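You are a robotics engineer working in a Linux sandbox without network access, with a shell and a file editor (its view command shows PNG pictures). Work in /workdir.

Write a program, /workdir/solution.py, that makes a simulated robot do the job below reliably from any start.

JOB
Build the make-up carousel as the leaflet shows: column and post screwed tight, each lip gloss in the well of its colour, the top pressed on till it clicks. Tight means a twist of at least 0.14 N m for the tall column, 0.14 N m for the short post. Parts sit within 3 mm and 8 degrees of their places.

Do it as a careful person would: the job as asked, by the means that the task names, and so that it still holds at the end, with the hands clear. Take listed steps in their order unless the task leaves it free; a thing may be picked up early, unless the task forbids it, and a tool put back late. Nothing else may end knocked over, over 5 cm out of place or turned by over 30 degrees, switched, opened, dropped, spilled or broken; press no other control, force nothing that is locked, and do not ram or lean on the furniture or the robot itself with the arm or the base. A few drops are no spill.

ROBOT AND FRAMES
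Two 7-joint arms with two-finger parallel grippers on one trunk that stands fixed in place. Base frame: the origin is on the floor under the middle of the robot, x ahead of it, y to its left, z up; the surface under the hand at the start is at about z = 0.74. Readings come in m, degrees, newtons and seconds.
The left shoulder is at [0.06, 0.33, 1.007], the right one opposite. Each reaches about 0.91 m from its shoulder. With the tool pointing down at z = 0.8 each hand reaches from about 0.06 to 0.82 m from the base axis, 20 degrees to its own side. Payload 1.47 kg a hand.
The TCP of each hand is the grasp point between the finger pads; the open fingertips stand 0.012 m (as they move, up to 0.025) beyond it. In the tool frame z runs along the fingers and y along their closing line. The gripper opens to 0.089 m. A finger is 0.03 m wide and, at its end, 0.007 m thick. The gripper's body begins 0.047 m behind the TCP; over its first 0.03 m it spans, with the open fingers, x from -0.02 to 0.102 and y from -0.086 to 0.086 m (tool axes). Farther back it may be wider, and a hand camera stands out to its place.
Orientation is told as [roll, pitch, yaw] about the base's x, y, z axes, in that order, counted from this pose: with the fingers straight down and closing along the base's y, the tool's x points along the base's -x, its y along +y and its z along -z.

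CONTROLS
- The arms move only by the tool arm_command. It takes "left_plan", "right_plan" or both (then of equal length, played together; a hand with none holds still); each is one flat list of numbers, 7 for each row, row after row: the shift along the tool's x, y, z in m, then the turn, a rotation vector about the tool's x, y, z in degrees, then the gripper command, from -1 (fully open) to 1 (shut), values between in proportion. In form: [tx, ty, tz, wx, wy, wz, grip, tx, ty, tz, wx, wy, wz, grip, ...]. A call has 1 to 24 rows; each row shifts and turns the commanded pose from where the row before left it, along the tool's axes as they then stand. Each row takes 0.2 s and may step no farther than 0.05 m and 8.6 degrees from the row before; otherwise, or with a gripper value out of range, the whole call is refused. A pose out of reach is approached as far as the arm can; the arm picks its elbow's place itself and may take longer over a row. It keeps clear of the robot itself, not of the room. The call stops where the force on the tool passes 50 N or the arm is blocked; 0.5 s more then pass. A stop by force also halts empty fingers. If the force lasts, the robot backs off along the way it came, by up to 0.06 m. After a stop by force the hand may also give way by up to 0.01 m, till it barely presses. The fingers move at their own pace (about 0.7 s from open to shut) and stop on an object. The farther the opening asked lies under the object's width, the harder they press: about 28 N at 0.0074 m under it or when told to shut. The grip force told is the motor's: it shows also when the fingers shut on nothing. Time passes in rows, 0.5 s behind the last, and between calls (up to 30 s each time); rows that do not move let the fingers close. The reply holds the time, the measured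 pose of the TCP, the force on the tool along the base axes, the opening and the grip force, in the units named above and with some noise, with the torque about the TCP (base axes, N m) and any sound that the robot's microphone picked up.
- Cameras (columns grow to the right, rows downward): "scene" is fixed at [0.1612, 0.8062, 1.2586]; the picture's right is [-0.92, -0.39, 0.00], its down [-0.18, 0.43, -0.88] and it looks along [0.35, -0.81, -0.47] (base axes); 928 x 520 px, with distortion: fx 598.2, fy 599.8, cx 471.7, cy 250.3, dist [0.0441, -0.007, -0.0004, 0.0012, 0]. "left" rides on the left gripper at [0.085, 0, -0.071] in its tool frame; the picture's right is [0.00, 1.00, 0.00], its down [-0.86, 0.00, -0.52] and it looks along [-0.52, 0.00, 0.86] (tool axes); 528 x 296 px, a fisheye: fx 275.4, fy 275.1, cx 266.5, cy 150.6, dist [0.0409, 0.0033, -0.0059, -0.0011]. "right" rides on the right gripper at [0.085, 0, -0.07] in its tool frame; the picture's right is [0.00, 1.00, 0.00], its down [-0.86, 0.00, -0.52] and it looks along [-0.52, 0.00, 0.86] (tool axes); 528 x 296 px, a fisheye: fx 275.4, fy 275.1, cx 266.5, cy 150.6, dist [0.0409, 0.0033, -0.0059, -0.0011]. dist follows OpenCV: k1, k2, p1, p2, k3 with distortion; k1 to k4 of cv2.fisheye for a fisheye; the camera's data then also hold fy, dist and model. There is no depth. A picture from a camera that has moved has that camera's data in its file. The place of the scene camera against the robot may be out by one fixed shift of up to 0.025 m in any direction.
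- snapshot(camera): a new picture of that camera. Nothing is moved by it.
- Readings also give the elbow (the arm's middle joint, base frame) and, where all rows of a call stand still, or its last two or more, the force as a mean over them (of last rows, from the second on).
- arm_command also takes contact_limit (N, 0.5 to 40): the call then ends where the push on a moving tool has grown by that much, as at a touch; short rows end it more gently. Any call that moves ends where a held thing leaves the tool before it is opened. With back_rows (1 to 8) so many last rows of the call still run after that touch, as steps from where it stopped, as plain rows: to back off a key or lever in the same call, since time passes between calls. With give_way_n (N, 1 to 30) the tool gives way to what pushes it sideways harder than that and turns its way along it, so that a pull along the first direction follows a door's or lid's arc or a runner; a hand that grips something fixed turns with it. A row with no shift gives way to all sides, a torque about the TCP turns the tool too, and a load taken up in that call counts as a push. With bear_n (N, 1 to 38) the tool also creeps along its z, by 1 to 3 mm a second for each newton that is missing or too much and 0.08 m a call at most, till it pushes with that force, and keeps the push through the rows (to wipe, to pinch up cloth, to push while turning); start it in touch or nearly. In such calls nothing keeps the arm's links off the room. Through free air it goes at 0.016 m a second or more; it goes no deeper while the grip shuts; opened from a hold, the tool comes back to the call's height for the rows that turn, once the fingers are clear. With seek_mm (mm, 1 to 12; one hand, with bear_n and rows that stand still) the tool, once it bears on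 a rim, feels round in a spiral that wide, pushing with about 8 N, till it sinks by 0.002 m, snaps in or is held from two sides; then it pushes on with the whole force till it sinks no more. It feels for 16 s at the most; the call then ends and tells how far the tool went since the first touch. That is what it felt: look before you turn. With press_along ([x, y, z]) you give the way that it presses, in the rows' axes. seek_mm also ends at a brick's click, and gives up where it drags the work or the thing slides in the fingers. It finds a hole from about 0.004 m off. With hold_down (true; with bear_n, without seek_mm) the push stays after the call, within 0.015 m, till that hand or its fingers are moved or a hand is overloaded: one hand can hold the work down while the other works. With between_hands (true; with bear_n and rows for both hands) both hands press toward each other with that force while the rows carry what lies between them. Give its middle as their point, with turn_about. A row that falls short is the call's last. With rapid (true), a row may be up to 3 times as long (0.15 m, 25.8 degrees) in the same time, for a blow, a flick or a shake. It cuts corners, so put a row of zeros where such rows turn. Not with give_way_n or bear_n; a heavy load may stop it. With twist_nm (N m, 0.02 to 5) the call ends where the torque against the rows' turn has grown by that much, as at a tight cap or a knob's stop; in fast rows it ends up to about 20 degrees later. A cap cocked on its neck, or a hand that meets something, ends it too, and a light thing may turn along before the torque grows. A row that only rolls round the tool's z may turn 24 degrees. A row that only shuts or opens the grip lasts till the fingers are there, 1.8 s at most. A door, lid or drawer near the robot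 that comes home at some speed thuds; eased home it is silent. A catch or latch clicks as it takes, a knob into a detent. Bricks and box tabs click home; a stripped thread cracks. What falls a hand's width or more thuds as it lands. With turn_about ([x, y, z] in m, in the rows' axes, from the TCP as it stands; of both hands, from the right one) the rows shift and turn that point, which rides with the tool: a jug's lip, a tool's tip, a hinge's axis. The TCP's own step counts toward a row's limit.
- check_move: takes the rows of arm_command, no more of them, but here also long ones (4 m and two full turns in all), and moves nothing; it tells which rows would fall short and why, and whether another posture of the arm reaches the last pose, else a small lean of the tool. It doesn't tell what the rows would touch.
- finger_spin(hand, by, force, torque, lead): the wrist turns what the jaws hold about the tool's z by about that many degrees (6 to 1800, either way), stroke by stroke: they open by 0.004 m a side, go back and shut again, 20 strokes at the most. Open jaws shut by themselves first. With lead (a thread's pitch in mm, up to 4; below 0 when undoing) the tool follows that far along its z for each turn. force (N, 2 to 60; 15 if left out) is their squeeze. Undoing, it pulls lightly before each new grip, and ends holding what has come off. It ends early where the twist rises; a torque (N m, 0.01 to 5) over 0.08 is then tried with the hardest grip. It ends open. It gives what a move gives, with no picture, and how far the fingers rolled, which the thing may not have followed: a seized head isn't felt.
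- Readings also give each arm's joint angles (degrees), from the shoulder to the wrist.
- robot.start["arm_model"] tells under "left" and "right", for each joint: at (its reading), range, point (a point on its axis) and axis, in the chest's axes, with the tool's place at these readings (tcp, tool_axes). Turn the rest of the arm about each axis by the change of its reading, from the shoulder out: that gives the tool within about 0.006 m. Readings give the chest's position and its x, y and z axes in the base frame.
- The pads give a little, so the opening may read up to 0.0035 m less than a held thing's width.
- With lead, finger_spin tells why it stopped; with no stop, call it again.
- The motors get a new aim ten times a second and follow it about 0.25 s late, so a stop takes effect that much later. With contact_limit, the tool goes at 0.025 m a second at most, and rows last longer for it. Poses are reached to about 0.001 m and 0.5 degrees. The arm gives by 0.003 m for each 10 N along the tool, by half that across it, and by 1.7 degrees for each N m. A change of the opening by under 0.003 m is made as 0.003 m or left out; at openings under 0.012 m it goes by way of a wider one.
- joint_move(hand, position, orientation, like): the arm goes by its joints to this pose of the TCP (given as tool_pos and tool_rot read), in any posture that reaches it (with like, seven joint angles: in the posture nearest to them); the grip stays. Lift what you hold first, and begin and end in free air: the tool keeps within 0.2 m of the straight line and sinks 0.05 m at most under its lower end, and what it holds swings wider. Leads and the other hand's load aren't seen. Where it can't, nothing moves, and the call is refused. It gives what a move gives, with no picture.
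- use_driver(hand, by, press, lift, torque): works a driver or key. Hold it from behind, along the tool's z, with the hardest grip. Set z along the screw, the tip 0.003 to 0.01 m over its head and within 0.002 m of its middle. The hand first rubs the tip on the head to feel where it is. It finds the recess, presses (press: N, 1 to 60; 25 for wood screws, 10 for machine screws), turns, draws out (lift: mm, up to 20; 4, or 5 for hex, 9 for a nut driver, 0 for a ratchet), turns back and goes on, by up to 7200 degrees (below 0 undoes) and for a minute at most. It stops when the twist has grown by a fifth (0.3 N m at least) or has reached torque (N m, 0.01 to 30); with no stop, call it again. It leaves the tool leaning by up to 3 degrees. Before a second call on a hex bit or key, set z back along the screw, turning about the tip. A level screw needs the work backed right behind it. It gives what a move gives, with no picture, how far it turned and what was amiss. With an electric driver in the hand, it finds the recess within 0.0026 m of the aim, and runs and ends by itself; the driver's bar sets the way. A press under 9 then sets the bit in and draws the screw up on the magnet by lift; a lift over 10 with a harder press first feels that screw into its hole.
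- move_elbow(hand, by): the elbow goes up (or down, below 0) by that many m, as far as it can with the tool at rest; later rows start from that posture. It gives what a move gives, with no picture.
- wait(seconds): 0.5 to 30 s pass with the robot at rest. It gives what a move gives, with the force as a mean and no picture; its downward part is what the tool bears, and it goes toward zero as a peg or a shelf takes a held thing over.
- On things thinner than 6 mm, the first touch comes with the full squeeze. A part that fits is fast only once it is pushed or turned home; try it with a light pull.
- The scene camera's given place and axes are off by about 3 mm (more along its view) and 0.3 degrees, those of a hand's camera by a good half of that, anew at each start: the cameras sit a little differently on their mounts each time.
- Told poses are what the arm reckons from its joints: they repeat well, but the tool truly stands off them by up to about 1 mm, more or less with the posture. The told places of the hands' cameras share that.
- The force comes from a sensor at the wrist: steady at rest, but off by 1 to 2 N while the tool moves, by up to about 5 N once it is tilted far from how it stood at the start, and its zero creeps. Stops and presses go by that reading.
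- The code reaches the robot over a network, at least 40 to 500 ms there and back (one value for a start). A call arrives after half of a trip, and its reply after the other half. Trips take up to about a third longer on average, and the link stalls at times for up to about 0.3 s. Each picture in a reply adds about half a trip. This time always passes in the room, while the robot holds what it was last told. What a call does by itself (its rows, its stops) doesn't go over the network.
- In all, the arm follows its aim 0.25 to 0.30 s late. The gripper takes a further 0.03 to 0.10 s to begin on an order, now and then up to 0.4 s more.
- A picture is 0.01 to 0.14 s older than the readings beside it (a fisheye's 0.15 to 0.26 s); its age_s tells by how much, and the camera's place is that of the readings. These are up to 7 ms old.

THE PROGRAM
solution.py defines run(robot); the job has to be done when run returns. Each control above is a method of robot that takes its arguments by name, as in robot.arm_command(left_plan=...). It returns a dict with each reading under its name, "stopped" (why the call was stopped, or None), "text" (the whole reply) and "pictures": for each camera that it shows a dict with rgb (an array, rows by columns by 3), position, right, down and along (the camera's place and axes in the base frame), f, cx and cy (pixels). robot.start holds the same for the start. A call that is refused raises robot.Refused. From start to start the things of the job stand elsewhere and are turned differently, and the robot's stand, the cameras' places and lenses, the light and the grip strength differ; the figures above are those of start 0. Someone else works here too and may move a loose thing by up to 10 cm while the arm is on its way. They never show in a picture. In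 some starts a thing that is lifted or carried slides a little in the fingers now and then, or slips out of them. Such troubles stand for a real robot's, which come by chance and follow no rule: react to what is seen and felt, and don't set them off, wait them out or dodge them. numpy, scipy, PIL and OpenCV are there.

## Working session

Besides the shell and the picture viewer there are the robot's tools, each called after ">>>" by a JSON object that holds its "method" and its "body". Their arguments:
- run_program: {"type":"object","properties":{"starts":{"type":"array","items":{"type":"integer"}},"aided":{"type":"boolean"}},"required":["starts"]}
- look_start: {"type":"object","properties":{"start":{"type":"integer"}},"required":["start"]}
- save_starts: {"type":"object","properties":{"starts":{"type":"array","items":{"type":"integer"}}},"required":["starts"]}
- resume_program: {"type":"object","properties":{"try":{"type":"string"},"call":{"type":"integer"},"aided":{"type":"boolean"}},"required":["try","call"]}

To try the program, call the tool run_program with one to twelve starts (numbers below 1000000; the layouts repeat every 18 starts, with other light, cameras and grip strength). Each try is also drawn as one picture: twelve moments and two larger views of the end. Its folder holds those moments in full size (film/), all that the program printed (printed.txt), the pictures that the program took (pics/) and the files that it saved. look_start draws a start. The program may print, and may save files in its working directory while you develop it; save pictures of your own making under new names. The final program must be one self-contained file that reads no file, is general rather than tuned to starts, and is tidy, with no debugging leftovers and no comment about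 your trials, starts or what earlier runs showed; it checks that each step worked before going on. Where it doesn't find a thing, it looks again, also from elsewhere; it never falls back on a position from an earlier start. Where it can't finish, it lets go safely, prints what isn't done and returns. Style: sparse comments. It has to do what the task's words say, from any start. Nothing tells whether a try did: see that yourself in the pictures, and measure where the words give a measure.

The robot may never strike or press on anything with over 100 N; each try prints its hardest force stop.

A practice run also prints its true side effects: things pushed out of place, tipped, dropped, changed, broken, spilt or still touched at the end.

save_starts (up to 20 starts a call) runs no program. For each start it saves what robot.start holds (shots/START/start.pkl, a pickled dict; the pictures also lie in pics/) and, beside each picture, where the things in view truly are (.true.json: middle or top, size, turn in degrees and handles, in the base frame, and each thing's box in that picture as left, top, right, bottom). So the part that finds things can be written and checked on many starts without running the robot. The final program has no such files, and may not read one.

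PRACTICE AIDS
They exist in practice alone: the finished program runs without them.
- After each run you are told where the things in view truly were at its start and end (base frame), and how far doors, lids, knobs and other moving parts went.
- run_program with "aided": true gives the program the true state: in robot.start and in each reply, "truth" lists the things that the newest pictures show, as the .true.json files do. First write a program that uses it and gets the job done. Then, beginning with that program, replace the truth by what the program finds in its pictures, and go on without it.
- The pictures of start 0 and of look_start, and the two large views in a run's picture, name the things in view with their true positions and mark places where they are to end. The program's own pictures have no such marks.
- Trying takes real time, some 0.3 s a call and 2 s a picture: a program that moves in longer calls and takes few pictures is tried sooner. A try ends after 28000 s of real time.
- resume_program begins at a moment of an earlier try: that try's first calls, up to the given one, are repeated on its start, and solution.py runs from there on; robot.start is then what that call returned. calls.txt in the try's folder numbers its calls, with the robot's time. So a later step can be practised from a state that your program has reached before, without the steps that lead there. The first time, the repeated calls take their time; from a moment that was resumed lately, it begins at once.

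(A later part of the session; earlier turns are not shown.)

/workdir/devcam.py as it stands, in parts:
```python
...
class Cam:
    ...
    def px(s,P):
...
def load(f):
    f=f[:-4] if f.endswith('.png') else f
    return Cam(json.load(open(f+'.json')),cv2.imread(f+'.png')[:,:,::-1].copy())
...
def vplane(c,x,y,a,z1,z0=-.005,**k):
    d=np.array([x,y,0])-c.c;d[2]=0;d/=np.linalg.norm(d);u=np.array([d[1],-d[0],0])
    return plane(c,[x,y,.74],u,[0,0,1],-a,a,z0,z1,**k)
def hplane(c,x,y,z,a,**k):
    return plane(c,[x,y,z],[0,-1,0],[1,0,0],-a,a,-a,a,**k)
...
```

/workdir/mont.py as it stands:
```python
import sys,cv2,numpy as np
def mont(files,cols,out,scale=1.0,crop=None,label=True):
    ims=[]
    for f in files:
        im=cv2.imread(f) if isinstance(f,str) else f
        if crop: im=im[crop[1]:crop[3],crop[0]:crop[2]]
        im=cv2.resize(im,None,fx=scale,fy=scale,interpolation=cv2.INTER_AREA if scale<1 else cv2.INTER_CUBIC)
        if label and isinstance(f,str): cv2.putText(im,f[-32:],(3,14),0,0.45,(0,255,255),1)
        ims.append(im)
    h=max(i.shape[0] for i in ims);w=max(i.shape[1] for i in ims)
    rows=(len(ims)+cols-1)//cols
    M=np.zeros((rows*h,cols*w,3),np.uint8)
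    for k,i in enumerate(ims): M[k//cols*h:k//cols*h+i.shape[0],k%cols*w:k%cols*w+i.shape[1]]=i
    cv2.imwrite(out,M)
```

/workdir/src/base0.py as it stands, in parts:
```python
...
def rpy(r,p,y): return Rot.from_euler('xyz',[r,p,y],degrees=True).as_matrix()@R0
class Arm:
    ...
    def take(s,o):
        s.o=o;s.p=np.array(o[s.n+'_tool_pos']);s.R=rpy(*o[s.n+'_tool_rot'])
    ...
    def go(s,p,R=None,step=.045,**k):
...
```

View /workdir/v/a.png

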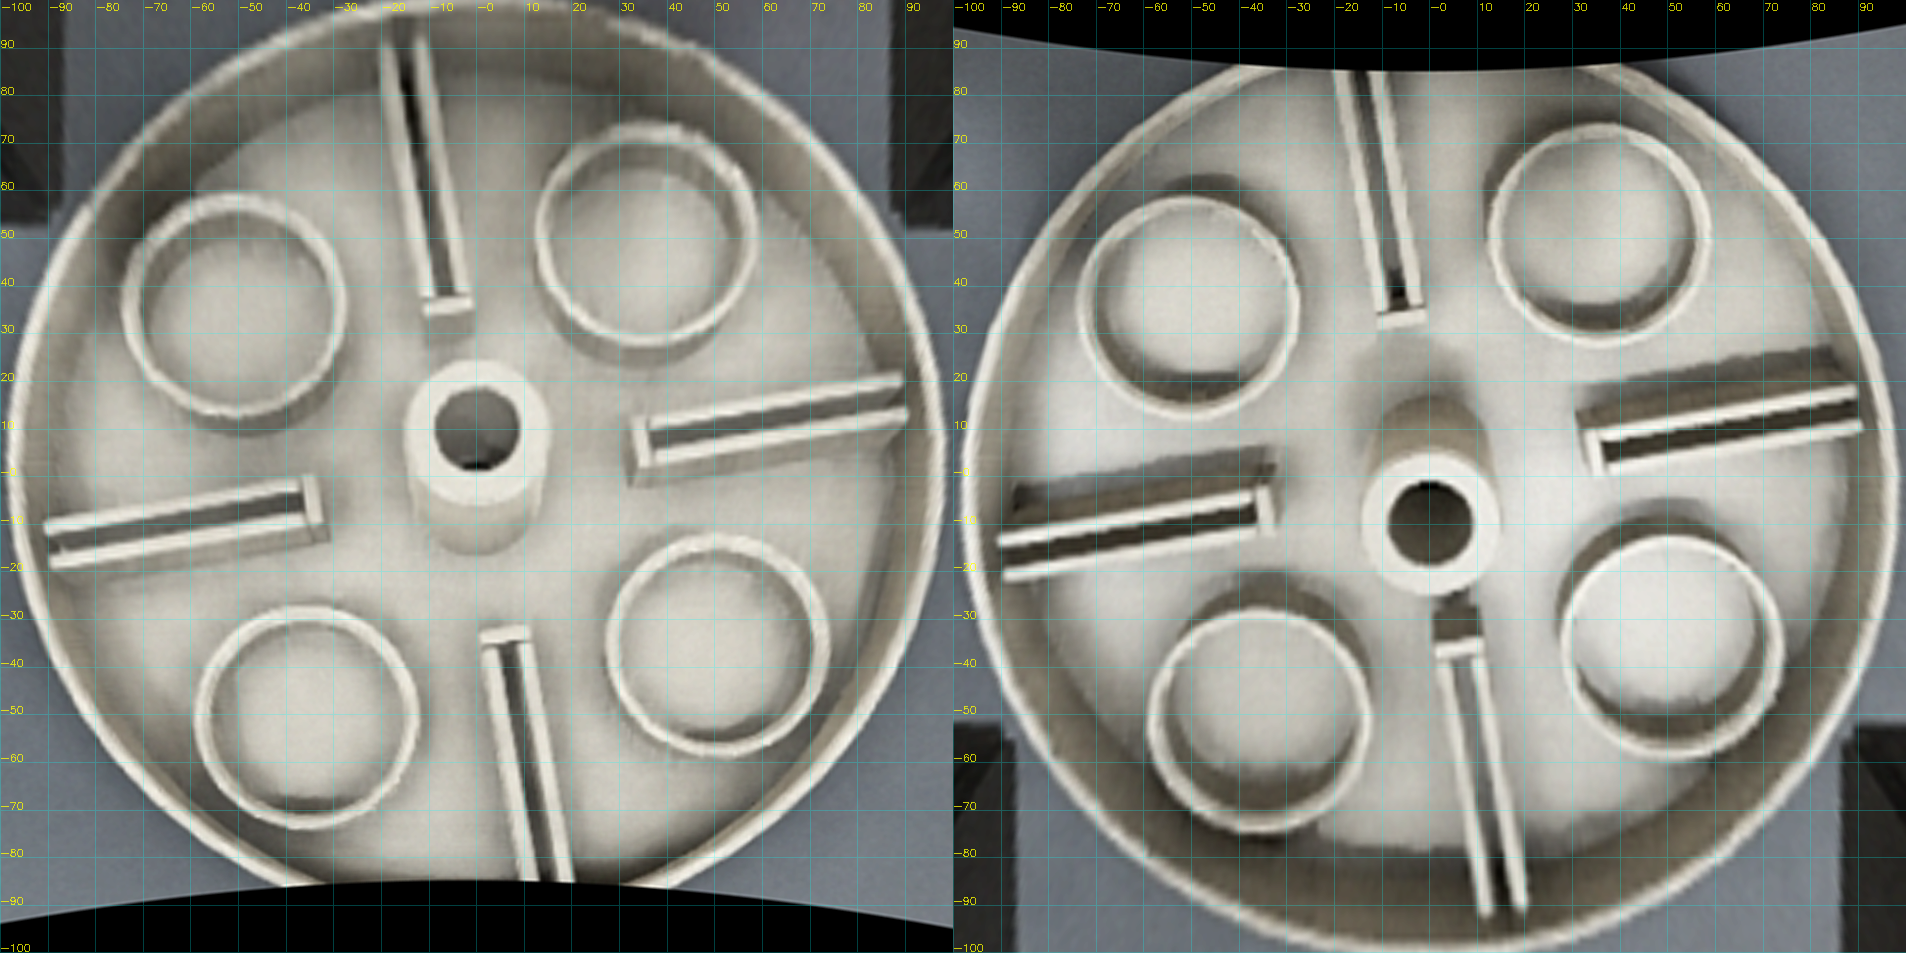

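View /workdir/v/b.png

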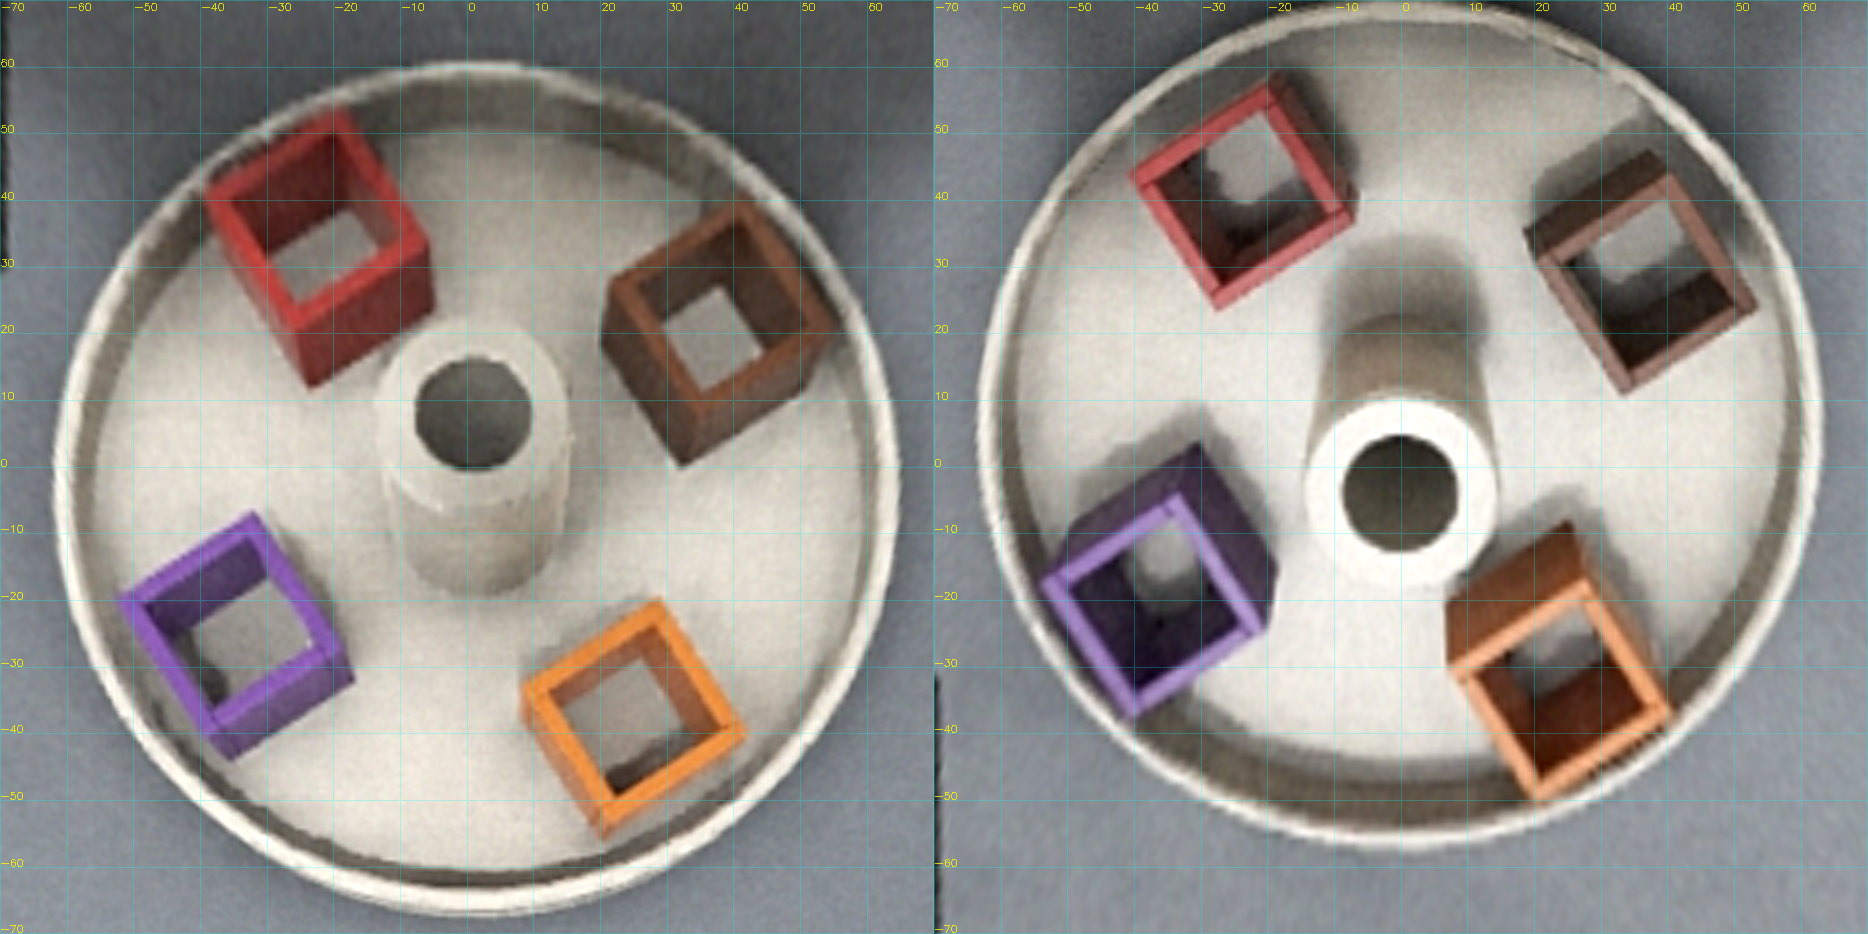

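```bash
cd /workdir
cat > meas.py <<'E'
from devcam import *
from scipy.spatial.transform import Rotation as Rot
from scipy.ndimage import map_coordinates
import copy
def circ(r,z,c=(0,0),n=None,pol=0):
    n=n or 72
    a=np.arange(n)*2*np.pi/n;N=np.stack([np.cos(a),np.sin(a),0*a],1)
    return np.c_[N*r+[c[0],c[1],z],np.stack([-N[:,1],N[:,0],0*a],1),np.full(n,pol)]
def seg(a,b,n=10,pol=0):
    a=np.array(a,float);b=np.array(b,float);t=(np.arange(n)+.5)/n
    return np.c_[a+t[:,None]*(b-a),np.tile((b-a)/np.linalg.norm(b-a),(n,1)),np.full(n,pol)]
def rotz(E,a):
    R=Rot.from_euler('z',a,degrees=True).as_matrix();return np.c_[E[:,:3]@R.T,E[:,3:6]@R.T,E[:,6]]
def place(E,x,y,a=0):
    E=rotz(E,a);E[:,:3]=E[:,:3]*.001+[x*.001,y*.001,.74];return E
def sil(c,x,y,r,z0,z1,n=12,pol=0):
    d=c.c[:2]*1000-[x,y];D=np.linalg.norm(d);a=np.arctan2(d[1],d[0]);b=np.arccos(r/D)
    return np.vstack([seg([r*np.cos(a+s*b),r*np.sin(a+s*b),z0 if s<0 else z1],[r*np.cos(a+s*b),r*np.sin(a+s*b),z1 if s<0 else z0],n,pol) for s in(-1,1)])
def arc(c,x,y,r,z,side,n=24,pol=0,span=70):
    d=c.c[:2]*1000-[x,y];a=np.arctan2(d[1],d[0])+(0 if side>0 else np.pi)+np.radians(np.linspace(-span,span,n))
    N=np.stack([np.cos(a),np.sin(a),0*a],1)
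    return np.c_[N*r+[0,0,z],np.stack([-N[:,1],N[:,0],0*a],1),np.full(n,pol)]
def adj(c,p,h):
    c2=copy.copy(c);c2.c=c.c+np.array([p[h+'x'],p[h+'y'],p[h+'z']])@c.M*.001
    c2.M=Rot.from_rotvec([p[h+'a'],p[h+'b'],p[h+'c']],degrees=True).as_matrix().T@c.M;return c2
def search(c,E,w):
    u=c.px(E[:,:3]);t=c.px(E[:,:3]+E[:,3:6]*1e-4)-u;t/=np.linalg.norm(t,axis=1,keepdims=True);n=np.stack([-t[:,1],t[:,0]],1)
    s=np.arange(-w-.5,w+.51,.125)
    if not hasattr(c,'im'): raise
    prof=0
    for k in(-1,0,1):
        q=u[:,None]+s[None,:,None]*n[:,None]+k*t[:,None]
        prof=prof+np.stack([map_coordinates(c.im[...,j],[q[...,1],q[...,0]],order=3,prefilter=False,mode='nearest') for j in range(3)],-1)/3
    g=prof[:,8:]-prof[:,:-8];s=s[4:-4]
    m=np.where(E[:,6:7]==0,np.linalg.norm(g,axis=-1),-g.sum(-1)*E[:,6:7]/1.73)
    i=(m*np.exp(-.5*(s/w)**2*.5)).argmax(1)
    r=np.arange(len(i))
    for _ in range(4):
        i=np.clip(i,1,len(s)-2);i=i+np.array([m[r,i-1],m[r,i],m[r,i+1]]).argmax(0)-1
    ok=(i>0)&(i<len(s)-1)&(u[:,0]>3)&(u[:,0]<524)&(u[:,1]>3)&(u[:,1]<292)
    st=m[r,i];return u+s[i][:,None]*n,n,ok*np.clip((st-3)/8,0,1)
def fit(obs,p,fixed=(),ws=(4,3,2,2,1.5,1.5),prior={}):
    for c,h,m in obs: c.im=cv2.GaussianBlur(c.rgb.astype(np.float32),(0,0),.5)
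    keys=[k for k in p if k not in fixed];p0=dict(p)
    for w in ws:
        S=[search(adj(c,p,h),m(p,adj(c,p,h)),w) for c,h,m in obs]
        def res(p): return np.concatenate([((adj(c,p,h).px(m(p,adj(c,p,h))[:,:3])-q)*n).sum(1) for (c,h,m),(q,n,_) in zip(obs,S)])
        W0=np.concatenate([s[2] for s in S]);r=res(p)
        J=np.stack([(res({**p,k:p[k]+.01})-r)/.01 for k in keys],1);d=np.zeros(len(keys))
        P=np.array([1/prior.get(k,10)**2 for k in keys]);off=np.array([p[k]-p0[k] for k in keys])
        for _ in range(6):
            e=r+J@d;W=W0/(1+(e/(w*.25))**2);H=J.T@(J*W[:,None])+np.diag(P);d=-np.linalg.solve(H,J.T@(W*r)+P*off)
        for k,x in zip(keys,d): p[k]+=x
    sd=np.sqrt(np.diag(np.linalg.inv(H)))*.5
    print('med res',np.median(abs(e[W0>0])).round(3),' '.join(f'{k}={p[k]:.2f}({s:.2f})' for k,s in zip(keys,sd)))
    return p
def draw(obs,p,k=3,crop=None):
    out=[]
    for c,h,m in obs:
        c2=adj(c,p,h);u=c2.px(m(p,c2)[:,:3]);im=cv2.resize(c.rgb[:,:,::-1],None,fx=k,fy=k,interpolation=cv2.INTER_CUBIC)
        im=np.clip(im*(110/np.median(im)),0,255).astype(np.uint8)
        for x,y in (u+.5)*k-.5: cv2.circle(im,(int(x*8),int(y*8)),8,(0,255,0),-1,cv2.LINE_AA,3)
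        a=np.clip((u.min(0)-8)*k,0,None).astype(int);b=((u.max(0)+8)*k).astype(int);out.append(im[a[1]:b[1],a[0]:b[0]])
    return out
R=lambda n:load(f'runs/003_start0/pics/{n:03d}_right')
L=lambda n:load(f'runs/003_start0/pics/{n:03d}_left')
CAM={h+k:0. for h in 'LR' for k in 'xyzabc'};PR={h+k:(1.5 if k in 'xyz' else .15) for h in 'LR' for k in 'xyzabc'}
E
cat > m1.py <<'E'
from meas import *
from mont import mont
def big(p,c):
    E=[circ(p['ro'],p['zr'],pol=1,n=120),circ(p['ri'],p['zr'],pol=-1,n=120),circ(p['hi'],p['zh'],pol=-1,n=36),circ(p['ho'],p['zh'],pol=1,n=36)]
    for k in range(4):
        E+=[rotz(np.vstack([circ(p['so'],p['zs'],(p['sr'],0),40,1),circ(p['si'],p['zs'],(p['sr'],0),40,-1)]),45+90*k)]
        z=p['zl'];a=p['wi'];b=p['wo']
        E+=[rotz(np.vstack([seg((40,-a,z),(88,-a,z),14,-1),seg((88,a,z),(40,a,z),14,-1),seg((40,-b,z),(88,-b,z),14,1),seg((88,b,z),(40,b,z),14,1),seg((p['l0'],1,z),(p['l0'],-1,z),3,-1)]),90*k)]
    return place(np.vstack(E),p['x'],p['y'],p['a'])
p=dict(x=480,y=120.3,a=10,ro=95,ri=92.5,zr=16,hi=8,ho=14,zh=28,so=23,si=20.7,sr=61.5,zs=11,zl=13,wi=1.9,wo=4.3,l0=36,**CAM)
obs=[(L(n),'L',big) for n in(12,15,17,25,30)]
p=fit(obs,p,prior=PR,fixed=['zh']+['R'+k for k in 'xyzabc'])
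ims=draw(obs[:2],p)
def small(p,c):
    E=[circ(p['ro'],p['zr'],pol=1,n=120),circ(p['ri'],p['zr'],pol=-1,n=120),circ(p['hi'],p['zh'],pol=-1,n=36),circ(p['ho'],p['zh'],pol=1,n=36)]
    for k in range(4):
        for w in (p['wi'],p['wo']):
            Q=np.vstack([rotz(seg((w,-w*.85,p['zw']),(w,w*.85,p['zw']),8),90*j) for j in range(4)]);Q[:,0]+=p['wr'];E.append(rotz(Q,90*k))
    return place(np.vstack(E),p['x'],p['y'],p['a'])
p=dict(x=454,y=-274,a=31,ro=62,ri=59.5,zr=12,hi=8,ho=13.5,zh=28,wi=9.5,wo=12,wr=42,zw=16,**CAM)
obs=[(R(n),'R',small) for n in(86,88,91,111,116)]
p=fit(obs,p,prior=PR,fixed=['zh']+['L'+k for k in 'xyzabc'])
mont(ims+draw(obs[:2],p),2,'v/a.png')
E
python3 m1.py
```

```text
med res 0.247 x=479.88(0.01) y=120.04(0.01) a=9.99(0.01) ro=95.01(0.03) ri=91.97(0.03) zr=17.63(0.06) hi=7.93(0.03) ho=13.39(0.04) so=23.51(0.02) si=20.39(0.02) sr=62.07(0.02) zs=11.61(0.06) zl=13.73(0.05) wi=2.06(0.02) wo=5.17(0.02) l0=36.25(0.06) Lx=0.04(0.04) Ly=0.37(0.07) Lz=-0.98(0.05) La=0.04(0.02) Lb=-0.03(0.01) Lc=-0.09(0.01)
med res 0.296 x=455.35(0.02) y=-274.02(0.02) a=31.14(0.03) ro=60.78(0.05) ri=58.01(0.06) zr=16.84(0.08) hi=7.94(0.03) ho=13.20(0.04) wi=10.94(0.02) wo=10.95(0.02) wr=42.44(0.03) zw=17.01(0.06) Rx=0.27(0.05) Ry=2.35(0.08) Rz=-0.57(0.07) Ra=0.04(0.03) Rb=0.11(0.01) Rc=0.08(0.01)
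```

View /workdir/v/a.png

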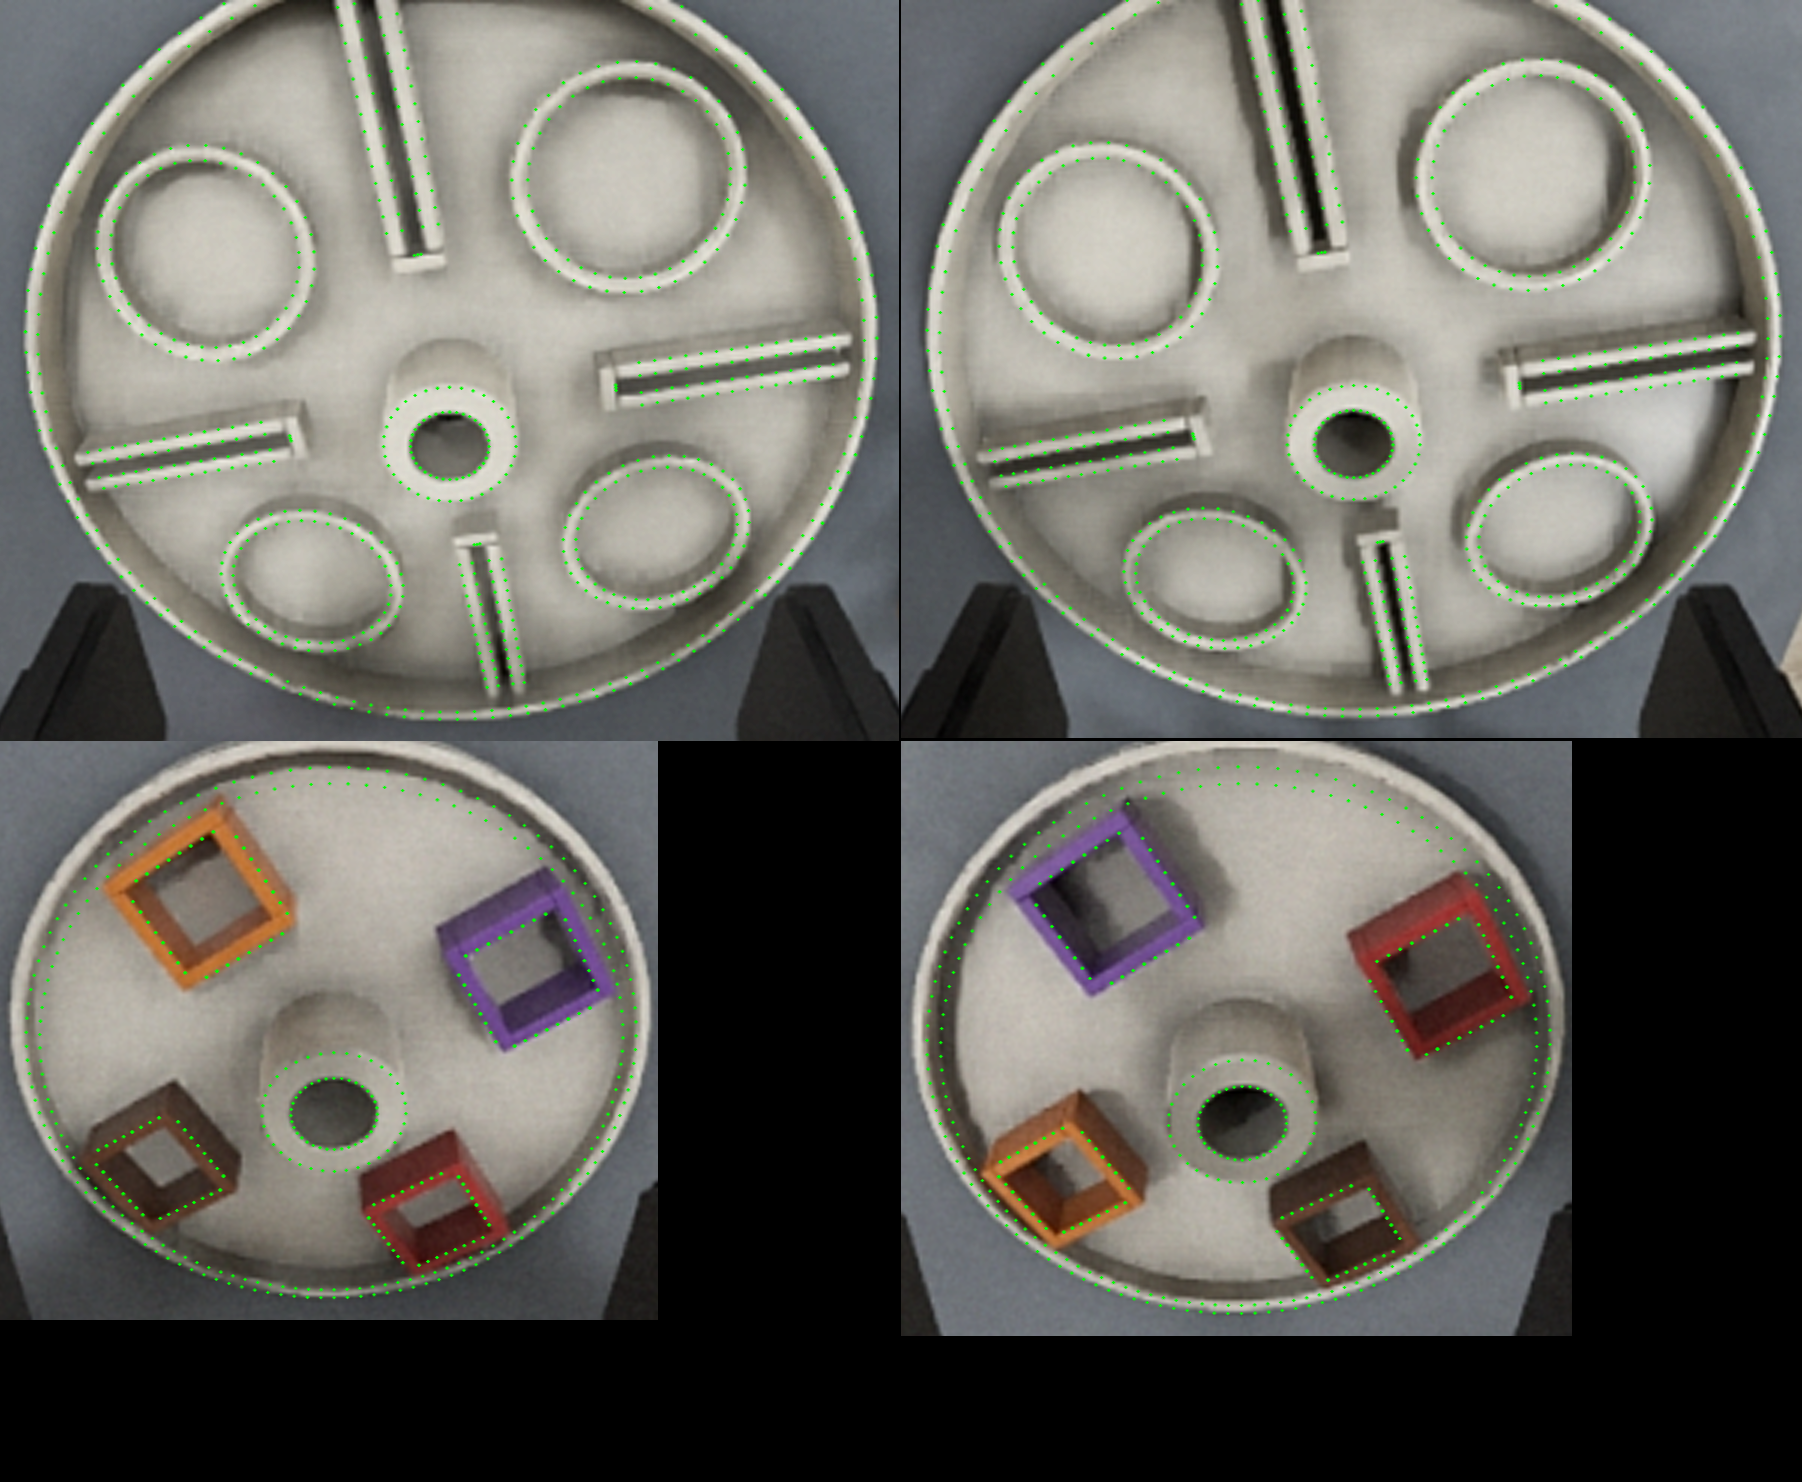

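```bash
cd /workdir; cat > m2.py <<'E'
from meas import *
from mont import mont
def small(p,c):
    E=[circ(p['ro'],p['zr'],pol=1,n=120),circ(p['ri'],p['zr'],pol=-1,n=120),circ(p['hi'],p['zh'],pol=-1,n=36),circ(p['ho'],p['zh'],pol=1,n=36)]
    for k in range(4):
        for w in (p['wi'],p['wo']):
            Q=np.vstack([rotz(seg((w,-w*.85,p['zw']),(w,w*.85,p['zw']),8),90*j) for j in range(4)]);Q[:,0]+=p['wr'];E.append(rotz(Q,90*k))
    return place(np.vstack(E),p['x'],p['y'],p['a'])
C={**CAM,'Rx':.27,'Ry':2.35,'Rz':-.57,'Rb':.1}
p=dict(x=455.3,y=-274,a=31.1,ro=65,ri=62,zr=12,hi=8,ho=13.3,zh=28,wi=9.6,wo=12.6,wr=42.4,zw=16,**C)
obs=[(R(n),'R',small) for n in(86,88,91,111,116)]
p=fit(obs,p,prior=PR,fixed=['zh']+['L'+k for k in 'xyzabc'],ws=(2,1.5,1.5,1.2,1.2))
ims=draw(obs[:2],p,2)
C={k:p[k] for k in CAM}
def foot(p,c):
    x,y=p['x'],p['y']
    return place(np.vstack([arc(c,x,y,72,p['z'],-1,60,0,110),circ(p['cr'],p['cz'],n=24),sil(c,x,y,p['jr'],30,50),sil(c,x,y,p['sr'],58,63,4),arc(c,x,y,p['sr']-.5,66,-1,8)]),x,y)
p=dict(x=654,y=-98,z=12,cr=11,cz=14,jr=7.5,sr=4,**C);obs=[(R(n),'R',foot) for n in(50,53,55,63,66,99,104)]
p=fit(obs,p,fixed=list(CAM));ims+=draw(obs[:1],p,2)
ims.append(vplane(adj(R(104),p,'R'),p['x']/1e3,p['y']/1e3,.03,.075))
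s=load('shots/1/pics/000_scene');P=s.onz((451,267),.752);ims.append(vplane(s,P[0],P[1],.03,.075))
def ring(p,c):
    return place(np.vstack([circ(p['a'],p['z'],n=40,pol=1),circ(p['b'],p['z'],n=40,pol=-1),circ(p['c'],p['z'],n=40,pol=1)]),p['x'],p['y'])
p=dict(x=515,y=-83,z=9,a=17,b=14.5,c=11,**C);obs=[(R(n),'R',ring) for n in(63,66,76,53)]
p=fit(obs,p,fixed=list(CAM),ws=(2,1.5,1.5));ims+=[hplane(adj(R(63),p,'R'),p['x']/1e3,p['y']/1e3,.749,.022,res=.0001,grid=.005)]
def top(p,c):
    x,y=p['x'],p['y']
    return place(np.vstack([arc(c,x,y,p['ro'],p['z'],-1,40,0,100),circ(p['ri'],p['z'],pol=-1),arc(c,x,y,p['ro'],p['zb'],1,20,0,60),sil(c,x,y,p['kr'],20,32),arc(c,x,y,p['kr'],p['kz'],1,10,0,60)]),x,y)
p=dict(x=677,y=-277,z=19,zb=12,ro=30,ri=27,kr=6.5,kz=15,**C);obs=[(R(n),'R',top) for n in(99,101,104,50,55)]
p=fit(obs,p,fixed=list(CAM));ims+=draw(obs[:1],p,3)
s=load('shots/1/pics/000_scene');P=s.onz((625,357),.74+p['z']/1e3);ims.append(vplane(s,P[0],P[1],.04,.06))
def pot(p,c):
    x,y=p['x'],p['y']
    return place(np.vstack([circ(p['ro'],p['z'],pol=1),circ(p['ri'],p['z'],pol=-1),sil(c,x,y,p['r'],5,30)]),x,y)
p=dict(x=580,y=331,z=46,ro=20,ri=17,r=20,**{**C,'Ly':.37,'Lz':-.98});obs=[(L(n),'L',pot) for n in(38,41,30)]
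p=fit(obs,p,fixed=list(CAM))
ims.append(hplane(adj(R(78),p,'R'),.428,-.059,.752,.045))
mont(ims,4,'v/a.png')
E
python3 m2.py
```

```text
med res 0.317 x=455.33(0.02) y=-273.97(0.02) a=31.12(0.04) ro=65.65(0.03) ri=62.87(0.03) zr=11.60(0.07) hi=7.93(0.03) ho=13.18(0.04) wi=9.80(0.03) wo=12.55(0.03) wr=43.32(0.03) zw=13.90(0.07) Rx=-0.07(0.05) Ry=2.50(0.08) Rz=-0.36(0.07) Ra=0.09(0.03) Rb=0.18(0.02) Rc=0.07(0.01)
med res 0.358 x=653.37(0.03) y=-97.74(0.03) z=11.54(0.06) cr=12.01(0.06) cz=14.57(0.12) jr=7.39(0.04) sr=3.62(0.06)
med res 0.249 x=515.25(0.03) y=-82.62(0.03) z=8.59(0.05) a=16.86(0.04) b=14.33(0.03) c=11.04(0.03)
med res 0.257 x=675.52(0.02) y=-275.16(0.02) z=19.33(0.04) zb=8.65(0.13) ro=27.96(0.04) ri=27.94(0.02) kr=6.76(0.04) kz=13.38(0.12)
med res 0.13 x=579.69(0.03) y=331.67(0.03) z=45.30(0.05) ro=19.96(0.03) ri=17.02(0.03) r=20.11(0.04)
```

View /workdir/v/a.png

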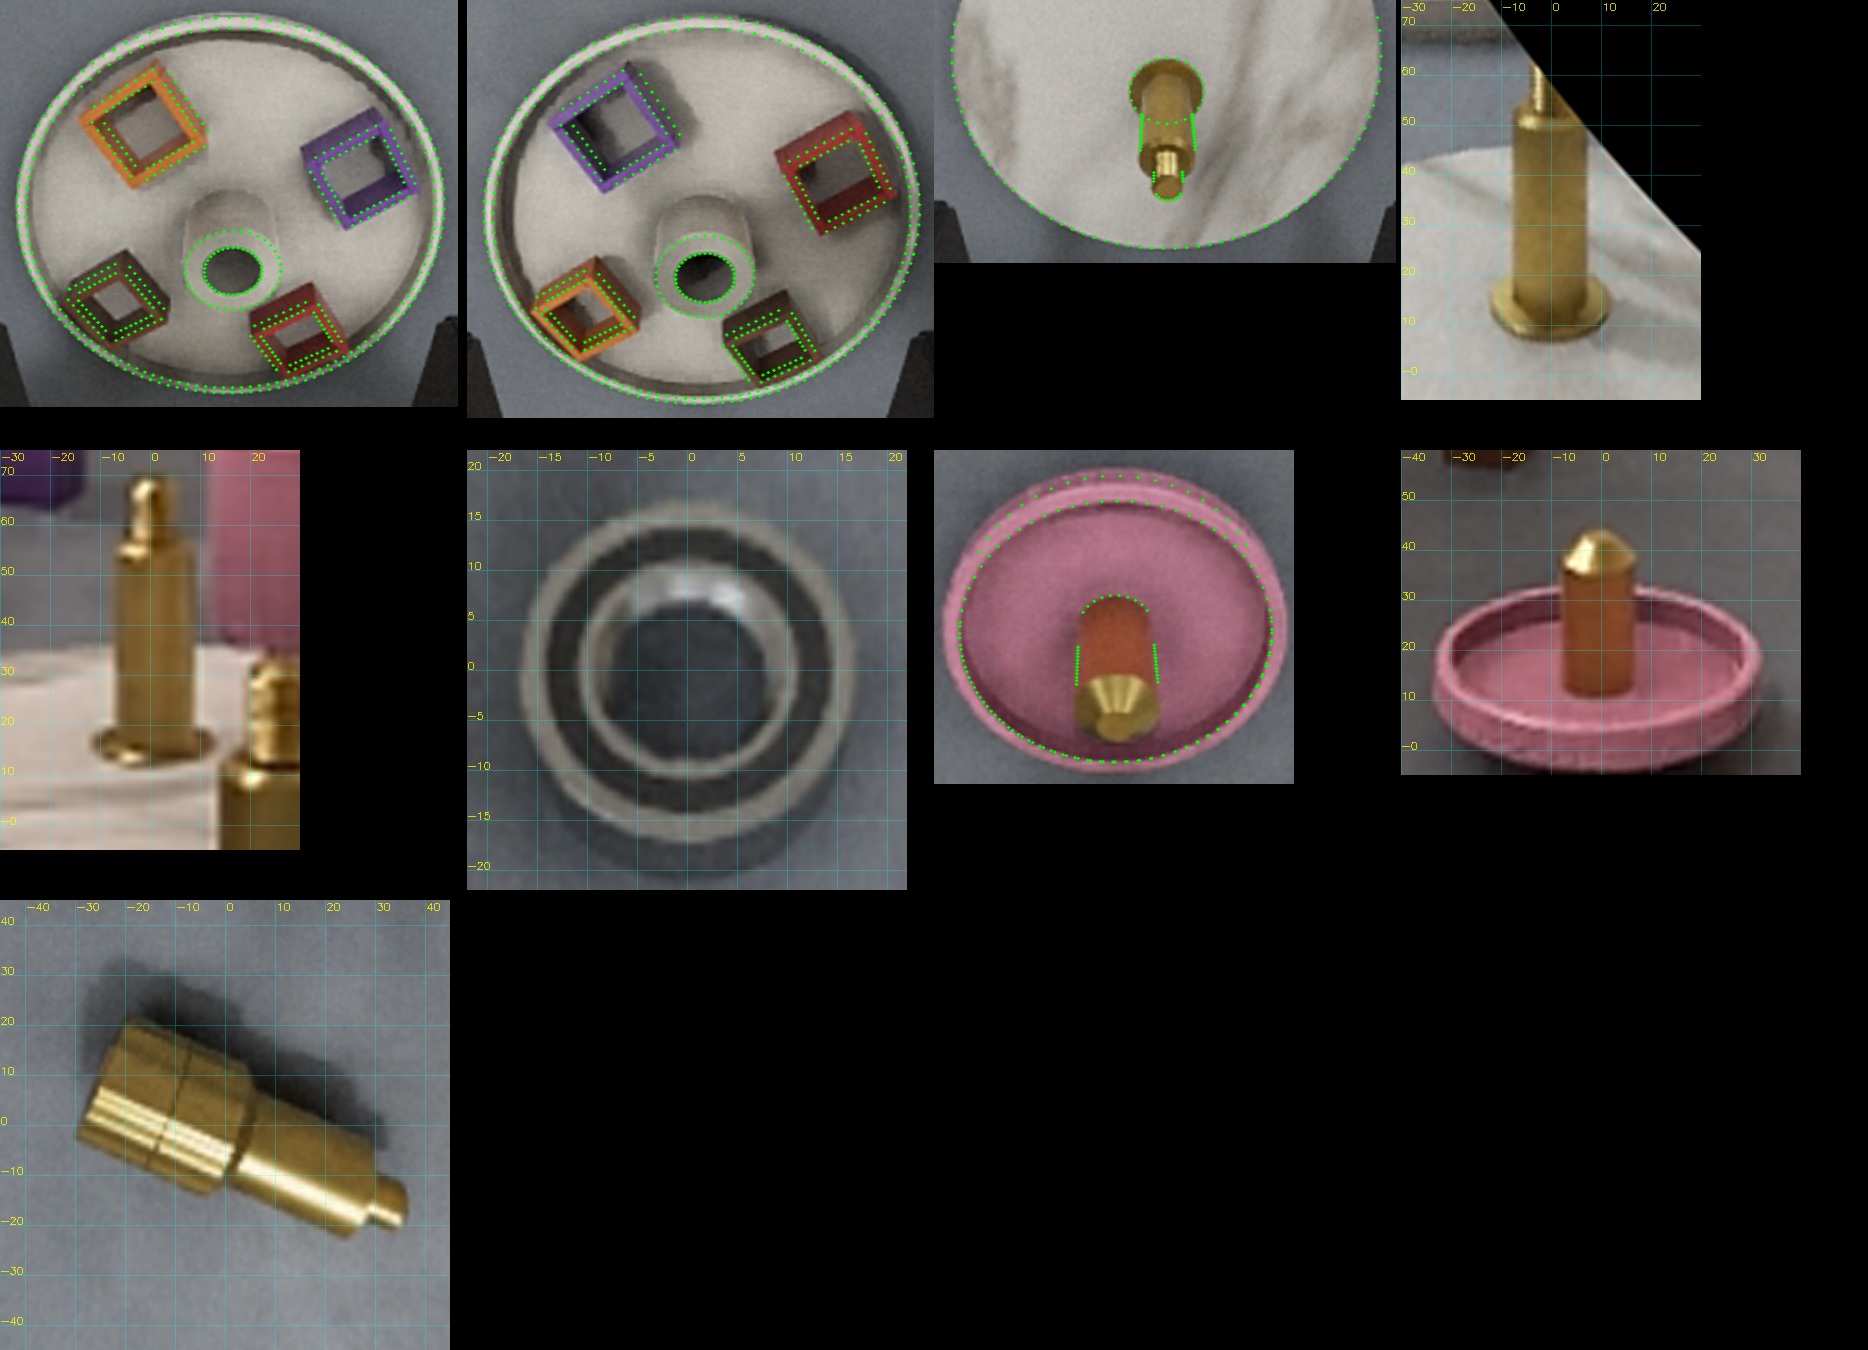

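```bash
cd /workdir
cat src/base0.py - > solution.py <<'E'
def run(robot):
    L=Arm(robot,'left');R=Arm(robot,'right')
    def show(t,o,n='left'):
        print(t,o['time'],o[n+'_tool_pos'],o[n+'_tool_rot'],o[n+'_wrist_force'],o[n+'_opening'],o[n+'_grip_force'],o['stopped'])
    def cmd(t,rows,**k):
        o=robot.arm_command(left_plan=[float(x) for r in rows for x in r],**k);show(t,o);L.take(o);return o
    z=[0,0,0,0,0,0,-1]
    for rep in range(2):
        cmd('move',[[-.04,.045*.5,0,0,0,0,-1]]*3 if rep==0 else [[0,0,.04,0,0,0,-1]]*4)
        o=robot.snapshot(camera='left');print(o['pictures']['left']['position'])
        show('wait',robot.wait(seconds=.5));show('wait',robot.wait(seconds=.5));cmd('zero',[z]);cmd('zero',[z])
        o=robot.snapshot(camera='left');print(o['pictures']['left']['position'])
    for i in range(4): cmd('x-0.3',[[.0003,0,0,0,0,0,-1]])
    for i in range(4): cmd('x+0.3',[[-.0003,0,0,0,0,0,-1]])
    for i in range(3): cmd('y+1',[[0,.001,0,0,0,0,-1]])
    for i in range(3): cmd('y-1',[[0,-.001,0,0,0,0,-1]])
    L.go([.62,.2,.86])
    for g in(-.5,0,.5,.8,1,.7):
        cmd('g%s'%g,[[0,0,0,0,0,0,g]]);robot.snapshot(camera='left')
    L.g=1;L.go([.625,.18,.80]);g=1
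    o=cmd('touch',[[0,0,.005,0,0,0,g]]*12,contact_limit=4);print(o['text'][-400:])
    cmd('zero',[[0,0,0,0,0,0,g]]*2)
    cmd('up2',[[0,0,-.002,0,0,0,g]])
    cmd('up2',[[0,0,-.002,0,0,0,g]])
    o=cmd('touch',[[0,0,.001,0,0,0,g]]*12,contact_limit=3)
    cmd('up5',[[0,0,-.005,0,0,0,g]])
    o=cmd('bear',[[0,0,0,0,0,0,g]]*10,bear_n=10);print(o['text'][-400:])
    cmd('zero',[[0,0,0,0,0,0,g]]*2)
    cmd('up10',[[0,0,-.01,0,0,0,g]])
    L.go([.62,.2,.95]);L.g=.55;L.go([.5,.05,1.0])
    R.go([.5,-.25,1.0]);R.go([.5,-.12,.98],rpy(0,-59,90));robot.snapshot(camera='right')
    L.go([.5,.05,1.0],rpy(0,0,90));robot.snapshot(camera='right')
    L.go([.5,.05,.93],rpy(0,0,0));robot.snapshot(camera='right')
E
```

```text
(no output)
```

>>> {"method": "run_program", "body": {"starts": [0], "aided": true}}

```text
start 0: the program ran to its end; ended at 87 s after 60 calls; force stops 0; side effects: none; picture: runs/004_start0/film.png
truly, at the start (base frame, m): carousel foot middle [0.654, -0.098, 0.773], turned 70.0 degrees; bearing ring middle [0.729, 0.044, 0.744], turned 96.0 degrees; bearing ring middle [0.515, -0.083, 0.744], turned 84.0 degrees; divider middle [0.428, 0.28, 0.768], turned -90.0 degrees; brush pot middle [0.696, 0.21, 0.763], turned 48.0 degrees; divider middle [0.461, 0.28, 0.768], turned -90.0 degrees; brush pot middle [0.637, 0.05, 0.763], turned -124.0 degrees; divider middle [0.5, 0.28, 0.768], turned -90.0 degrees; brush pot middle [0.58, 0.331, 0.763], turned -92.0 degrees; divider middle [0.536, 0.28, 0.768], turned -90.0 degrees; brush pot middle [0.455, 0.426, 0.763], turned -126.0 degrees; lip gloss middle [0.574, -0.476, 0.771], turned -118.0 degrees; lip gloss middle [0.538, -0.555, 0.771], turned -88.0 degrees; lip gloss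 middle [0.827, -0.445, 0.771], turned 4.0 degrees; lip gloss middle [0.43, -0.131, 0.771], turned 28.0 degrees; large deck middle [0.48, 0.12, 0.754], turned -80.0 degrees
truly, at the end (base frame, m): carousel foot middle [0.654, -0.098, 0.773], turned 70.0 degrees; bearing ring middle [0.729, 0.044, 0.744], turned 96.0 degrees; bearing ring middle [0.515, -0.083, 0.744], turned 84.0 degrees; divider middle [0.428, 0.28, 0.768], turned -90.0 degrees; brush pot middle [0.755, 0.245, 0.763], turned 48.0 degrees; divider middle [0.461, 0.28, 0.768], turned -90.0 degrees; brush pot middle [0.637, 0.05, 0.763], turned -124.0 degrees; divider middle [0.5, 0.28, 0.768], turned -90.0 degrees; brush pot middle [0.58, 0.331, 0.763], turned -92.0 degrees; divider middle [0.536, 0.28, 0.768], turned -90.0 degrees; brush pot middle [0.455, 0.426, 0.763], turned -126.0 degrees; lip gloss middle [0.574, -0.476, 0.771], turned -118.0 degrees; lip gloss middle [0.538, -0.555, 0.771], turned -88.0 degrees; lip gloss middle [0.827, -0.445, 0.771], turned 4.0 degrees; lip gloss middle [0.43, -0.131, 0.771], turned 28.0 degrees; large deck middle [0.48, 0.12, 0.754], turned -80.0 degrees
0, 0.0] [0.3, 0.0, 0.0] 0.008 0.2 None
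g1 48.4 [0.6198, 0.1992, 0.8594] [0.0, 0.0, 0.0] [0.3, 0.2, 0.1] 0.0 22.5 None
g0.7 50.8 [0.6198, 0.1992, 0.8594] [0.0, 0.0, 0.0] [0.2, 0.0, -0.1] 0.0128 0.1 None
call 1.32 [] None 52.9 [0.6252, 0.18, 0.8006] [0.0, 0.0, 0.0]
touch 55.8 [0.6249, 0.1795, 0.7646] [0.0, 0.0, 0.0] [0.0, -0.1, 0.8] 0.0 22.7 stopped in row 9 (left hand): the force on the tool changed by as much as was asked; the commanded pose now lies on the row's line, as far along as the tool got
.1, -56.5, 127.8, -37.8, 84.3, -138.2]
right_elbow: [0.08, -0.529, 1.2279]
left joints allow a turn about the tool's z of: [40.0, -360.0]
chest position: [-0.0001, 0.0, 1.007]
chest axes: [[1.0, 0.0, 0.0], [0.0, 1.0, 0.0], [0.0, 0.0, 1.0]]
stopped in row 9 (left hand): the force on the tool changed by as much as was asked; the commanded pose now lies on the row's line, as far along as the tool got
zero 57.2 [0.625, 0.1795, 0.7646] [0.0, 0.0, 0.0] [0.1, 0.2, 0.2] 0.0 23.2 None
up2 58.5 [0.6245, 0.1805, 0.7668] [0.0, 0.0, 0.0] [0.4, 0.1, 0.0] 0.0 23.0 None
up2 59.8 [0.6245, 0.1803, 0.7686] [0.0, 0.0, 0.0] [-0.1, 0.3, 0.2] 0.0 22.6 None
touch 62.0 [0.6249, 0.1804, 0.7644] [0.0, 0.0, 0.0] [0.3, -0.2, 0.1] 0.0 22.5 stopped in row 6 (left hand): the force on the tool changed by as much as was asked; the commanded pose now lies on the row's line, as far along as the tool got
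up5 63.3 [0.6245, 0.1805, 0.7692] [0.0, 0.0, 0.0] [0.0, 0.1, -0.3] 0.0 22.2 None
bear 66.4 [0.6255, 0.1802, 0.7646] [0.0, 0.0, 0.0] [-5.2, 1.4, 9.3] 0.0 23.0 None
0.0]
right_mean force: [-0.13, -0.14, 0.1]
right_ft_torque: [0.02, -0.02, 0.01]
right_opening: 0.0888
right_grip_force: 0.1
right_joint angles: [83.2, -47.1, -56.5, 127.8, -37.8, 84.3, -138.2]
right_elbow: [0.08, -0.529, 1.2279]
left joints allow a turn about the tool's z of: [40.0, -360.0]
chest position: [-0.0004, 0.0, 1.007]
chest axes: [[1.0, 0.0, 0.0003], [0.0, 1.0, 0.0], [-0.0003, 0.0, 1.0]]
zero 67.8 [0.6255, 0.1802, 0.7646] [0.0, 0.0, 0.0] [-5.3, 1.6, 9.2] 0.0 22.5 None
up10 69.1 [0.6248, 0.1804, 0.7693] [0.0, 0.0, 0.0] [0.2, 0.0, 0.1] 0.0 22.9 None
call 1.5 [] None 71.1 [0.6192, 0.1997, 0.9493] [0.0, 0.0, -0.1]
call 1.1 [] None 73.2 [0.5009, 0.0503, 1.0001] [0.1, -0.1, 0.0]
call 0.75 [] None 74.6 [0.5005, -0.2499, 1.0003] [0.0, 0.2, 0.0]
call 2.02 [] None 77.7 [0.4996, -0.1611, 0.986] [14.2, -40.6, 52.6]
call 1.82 [] None 82.0 [0.4997, 0.0492, 0.9999] [0.1, -0.1, 89.9]
call 2.25 [] None 86.1 [0.5, 0.0501, 0.9303] [-0.2, 0.1, 0.2]
```

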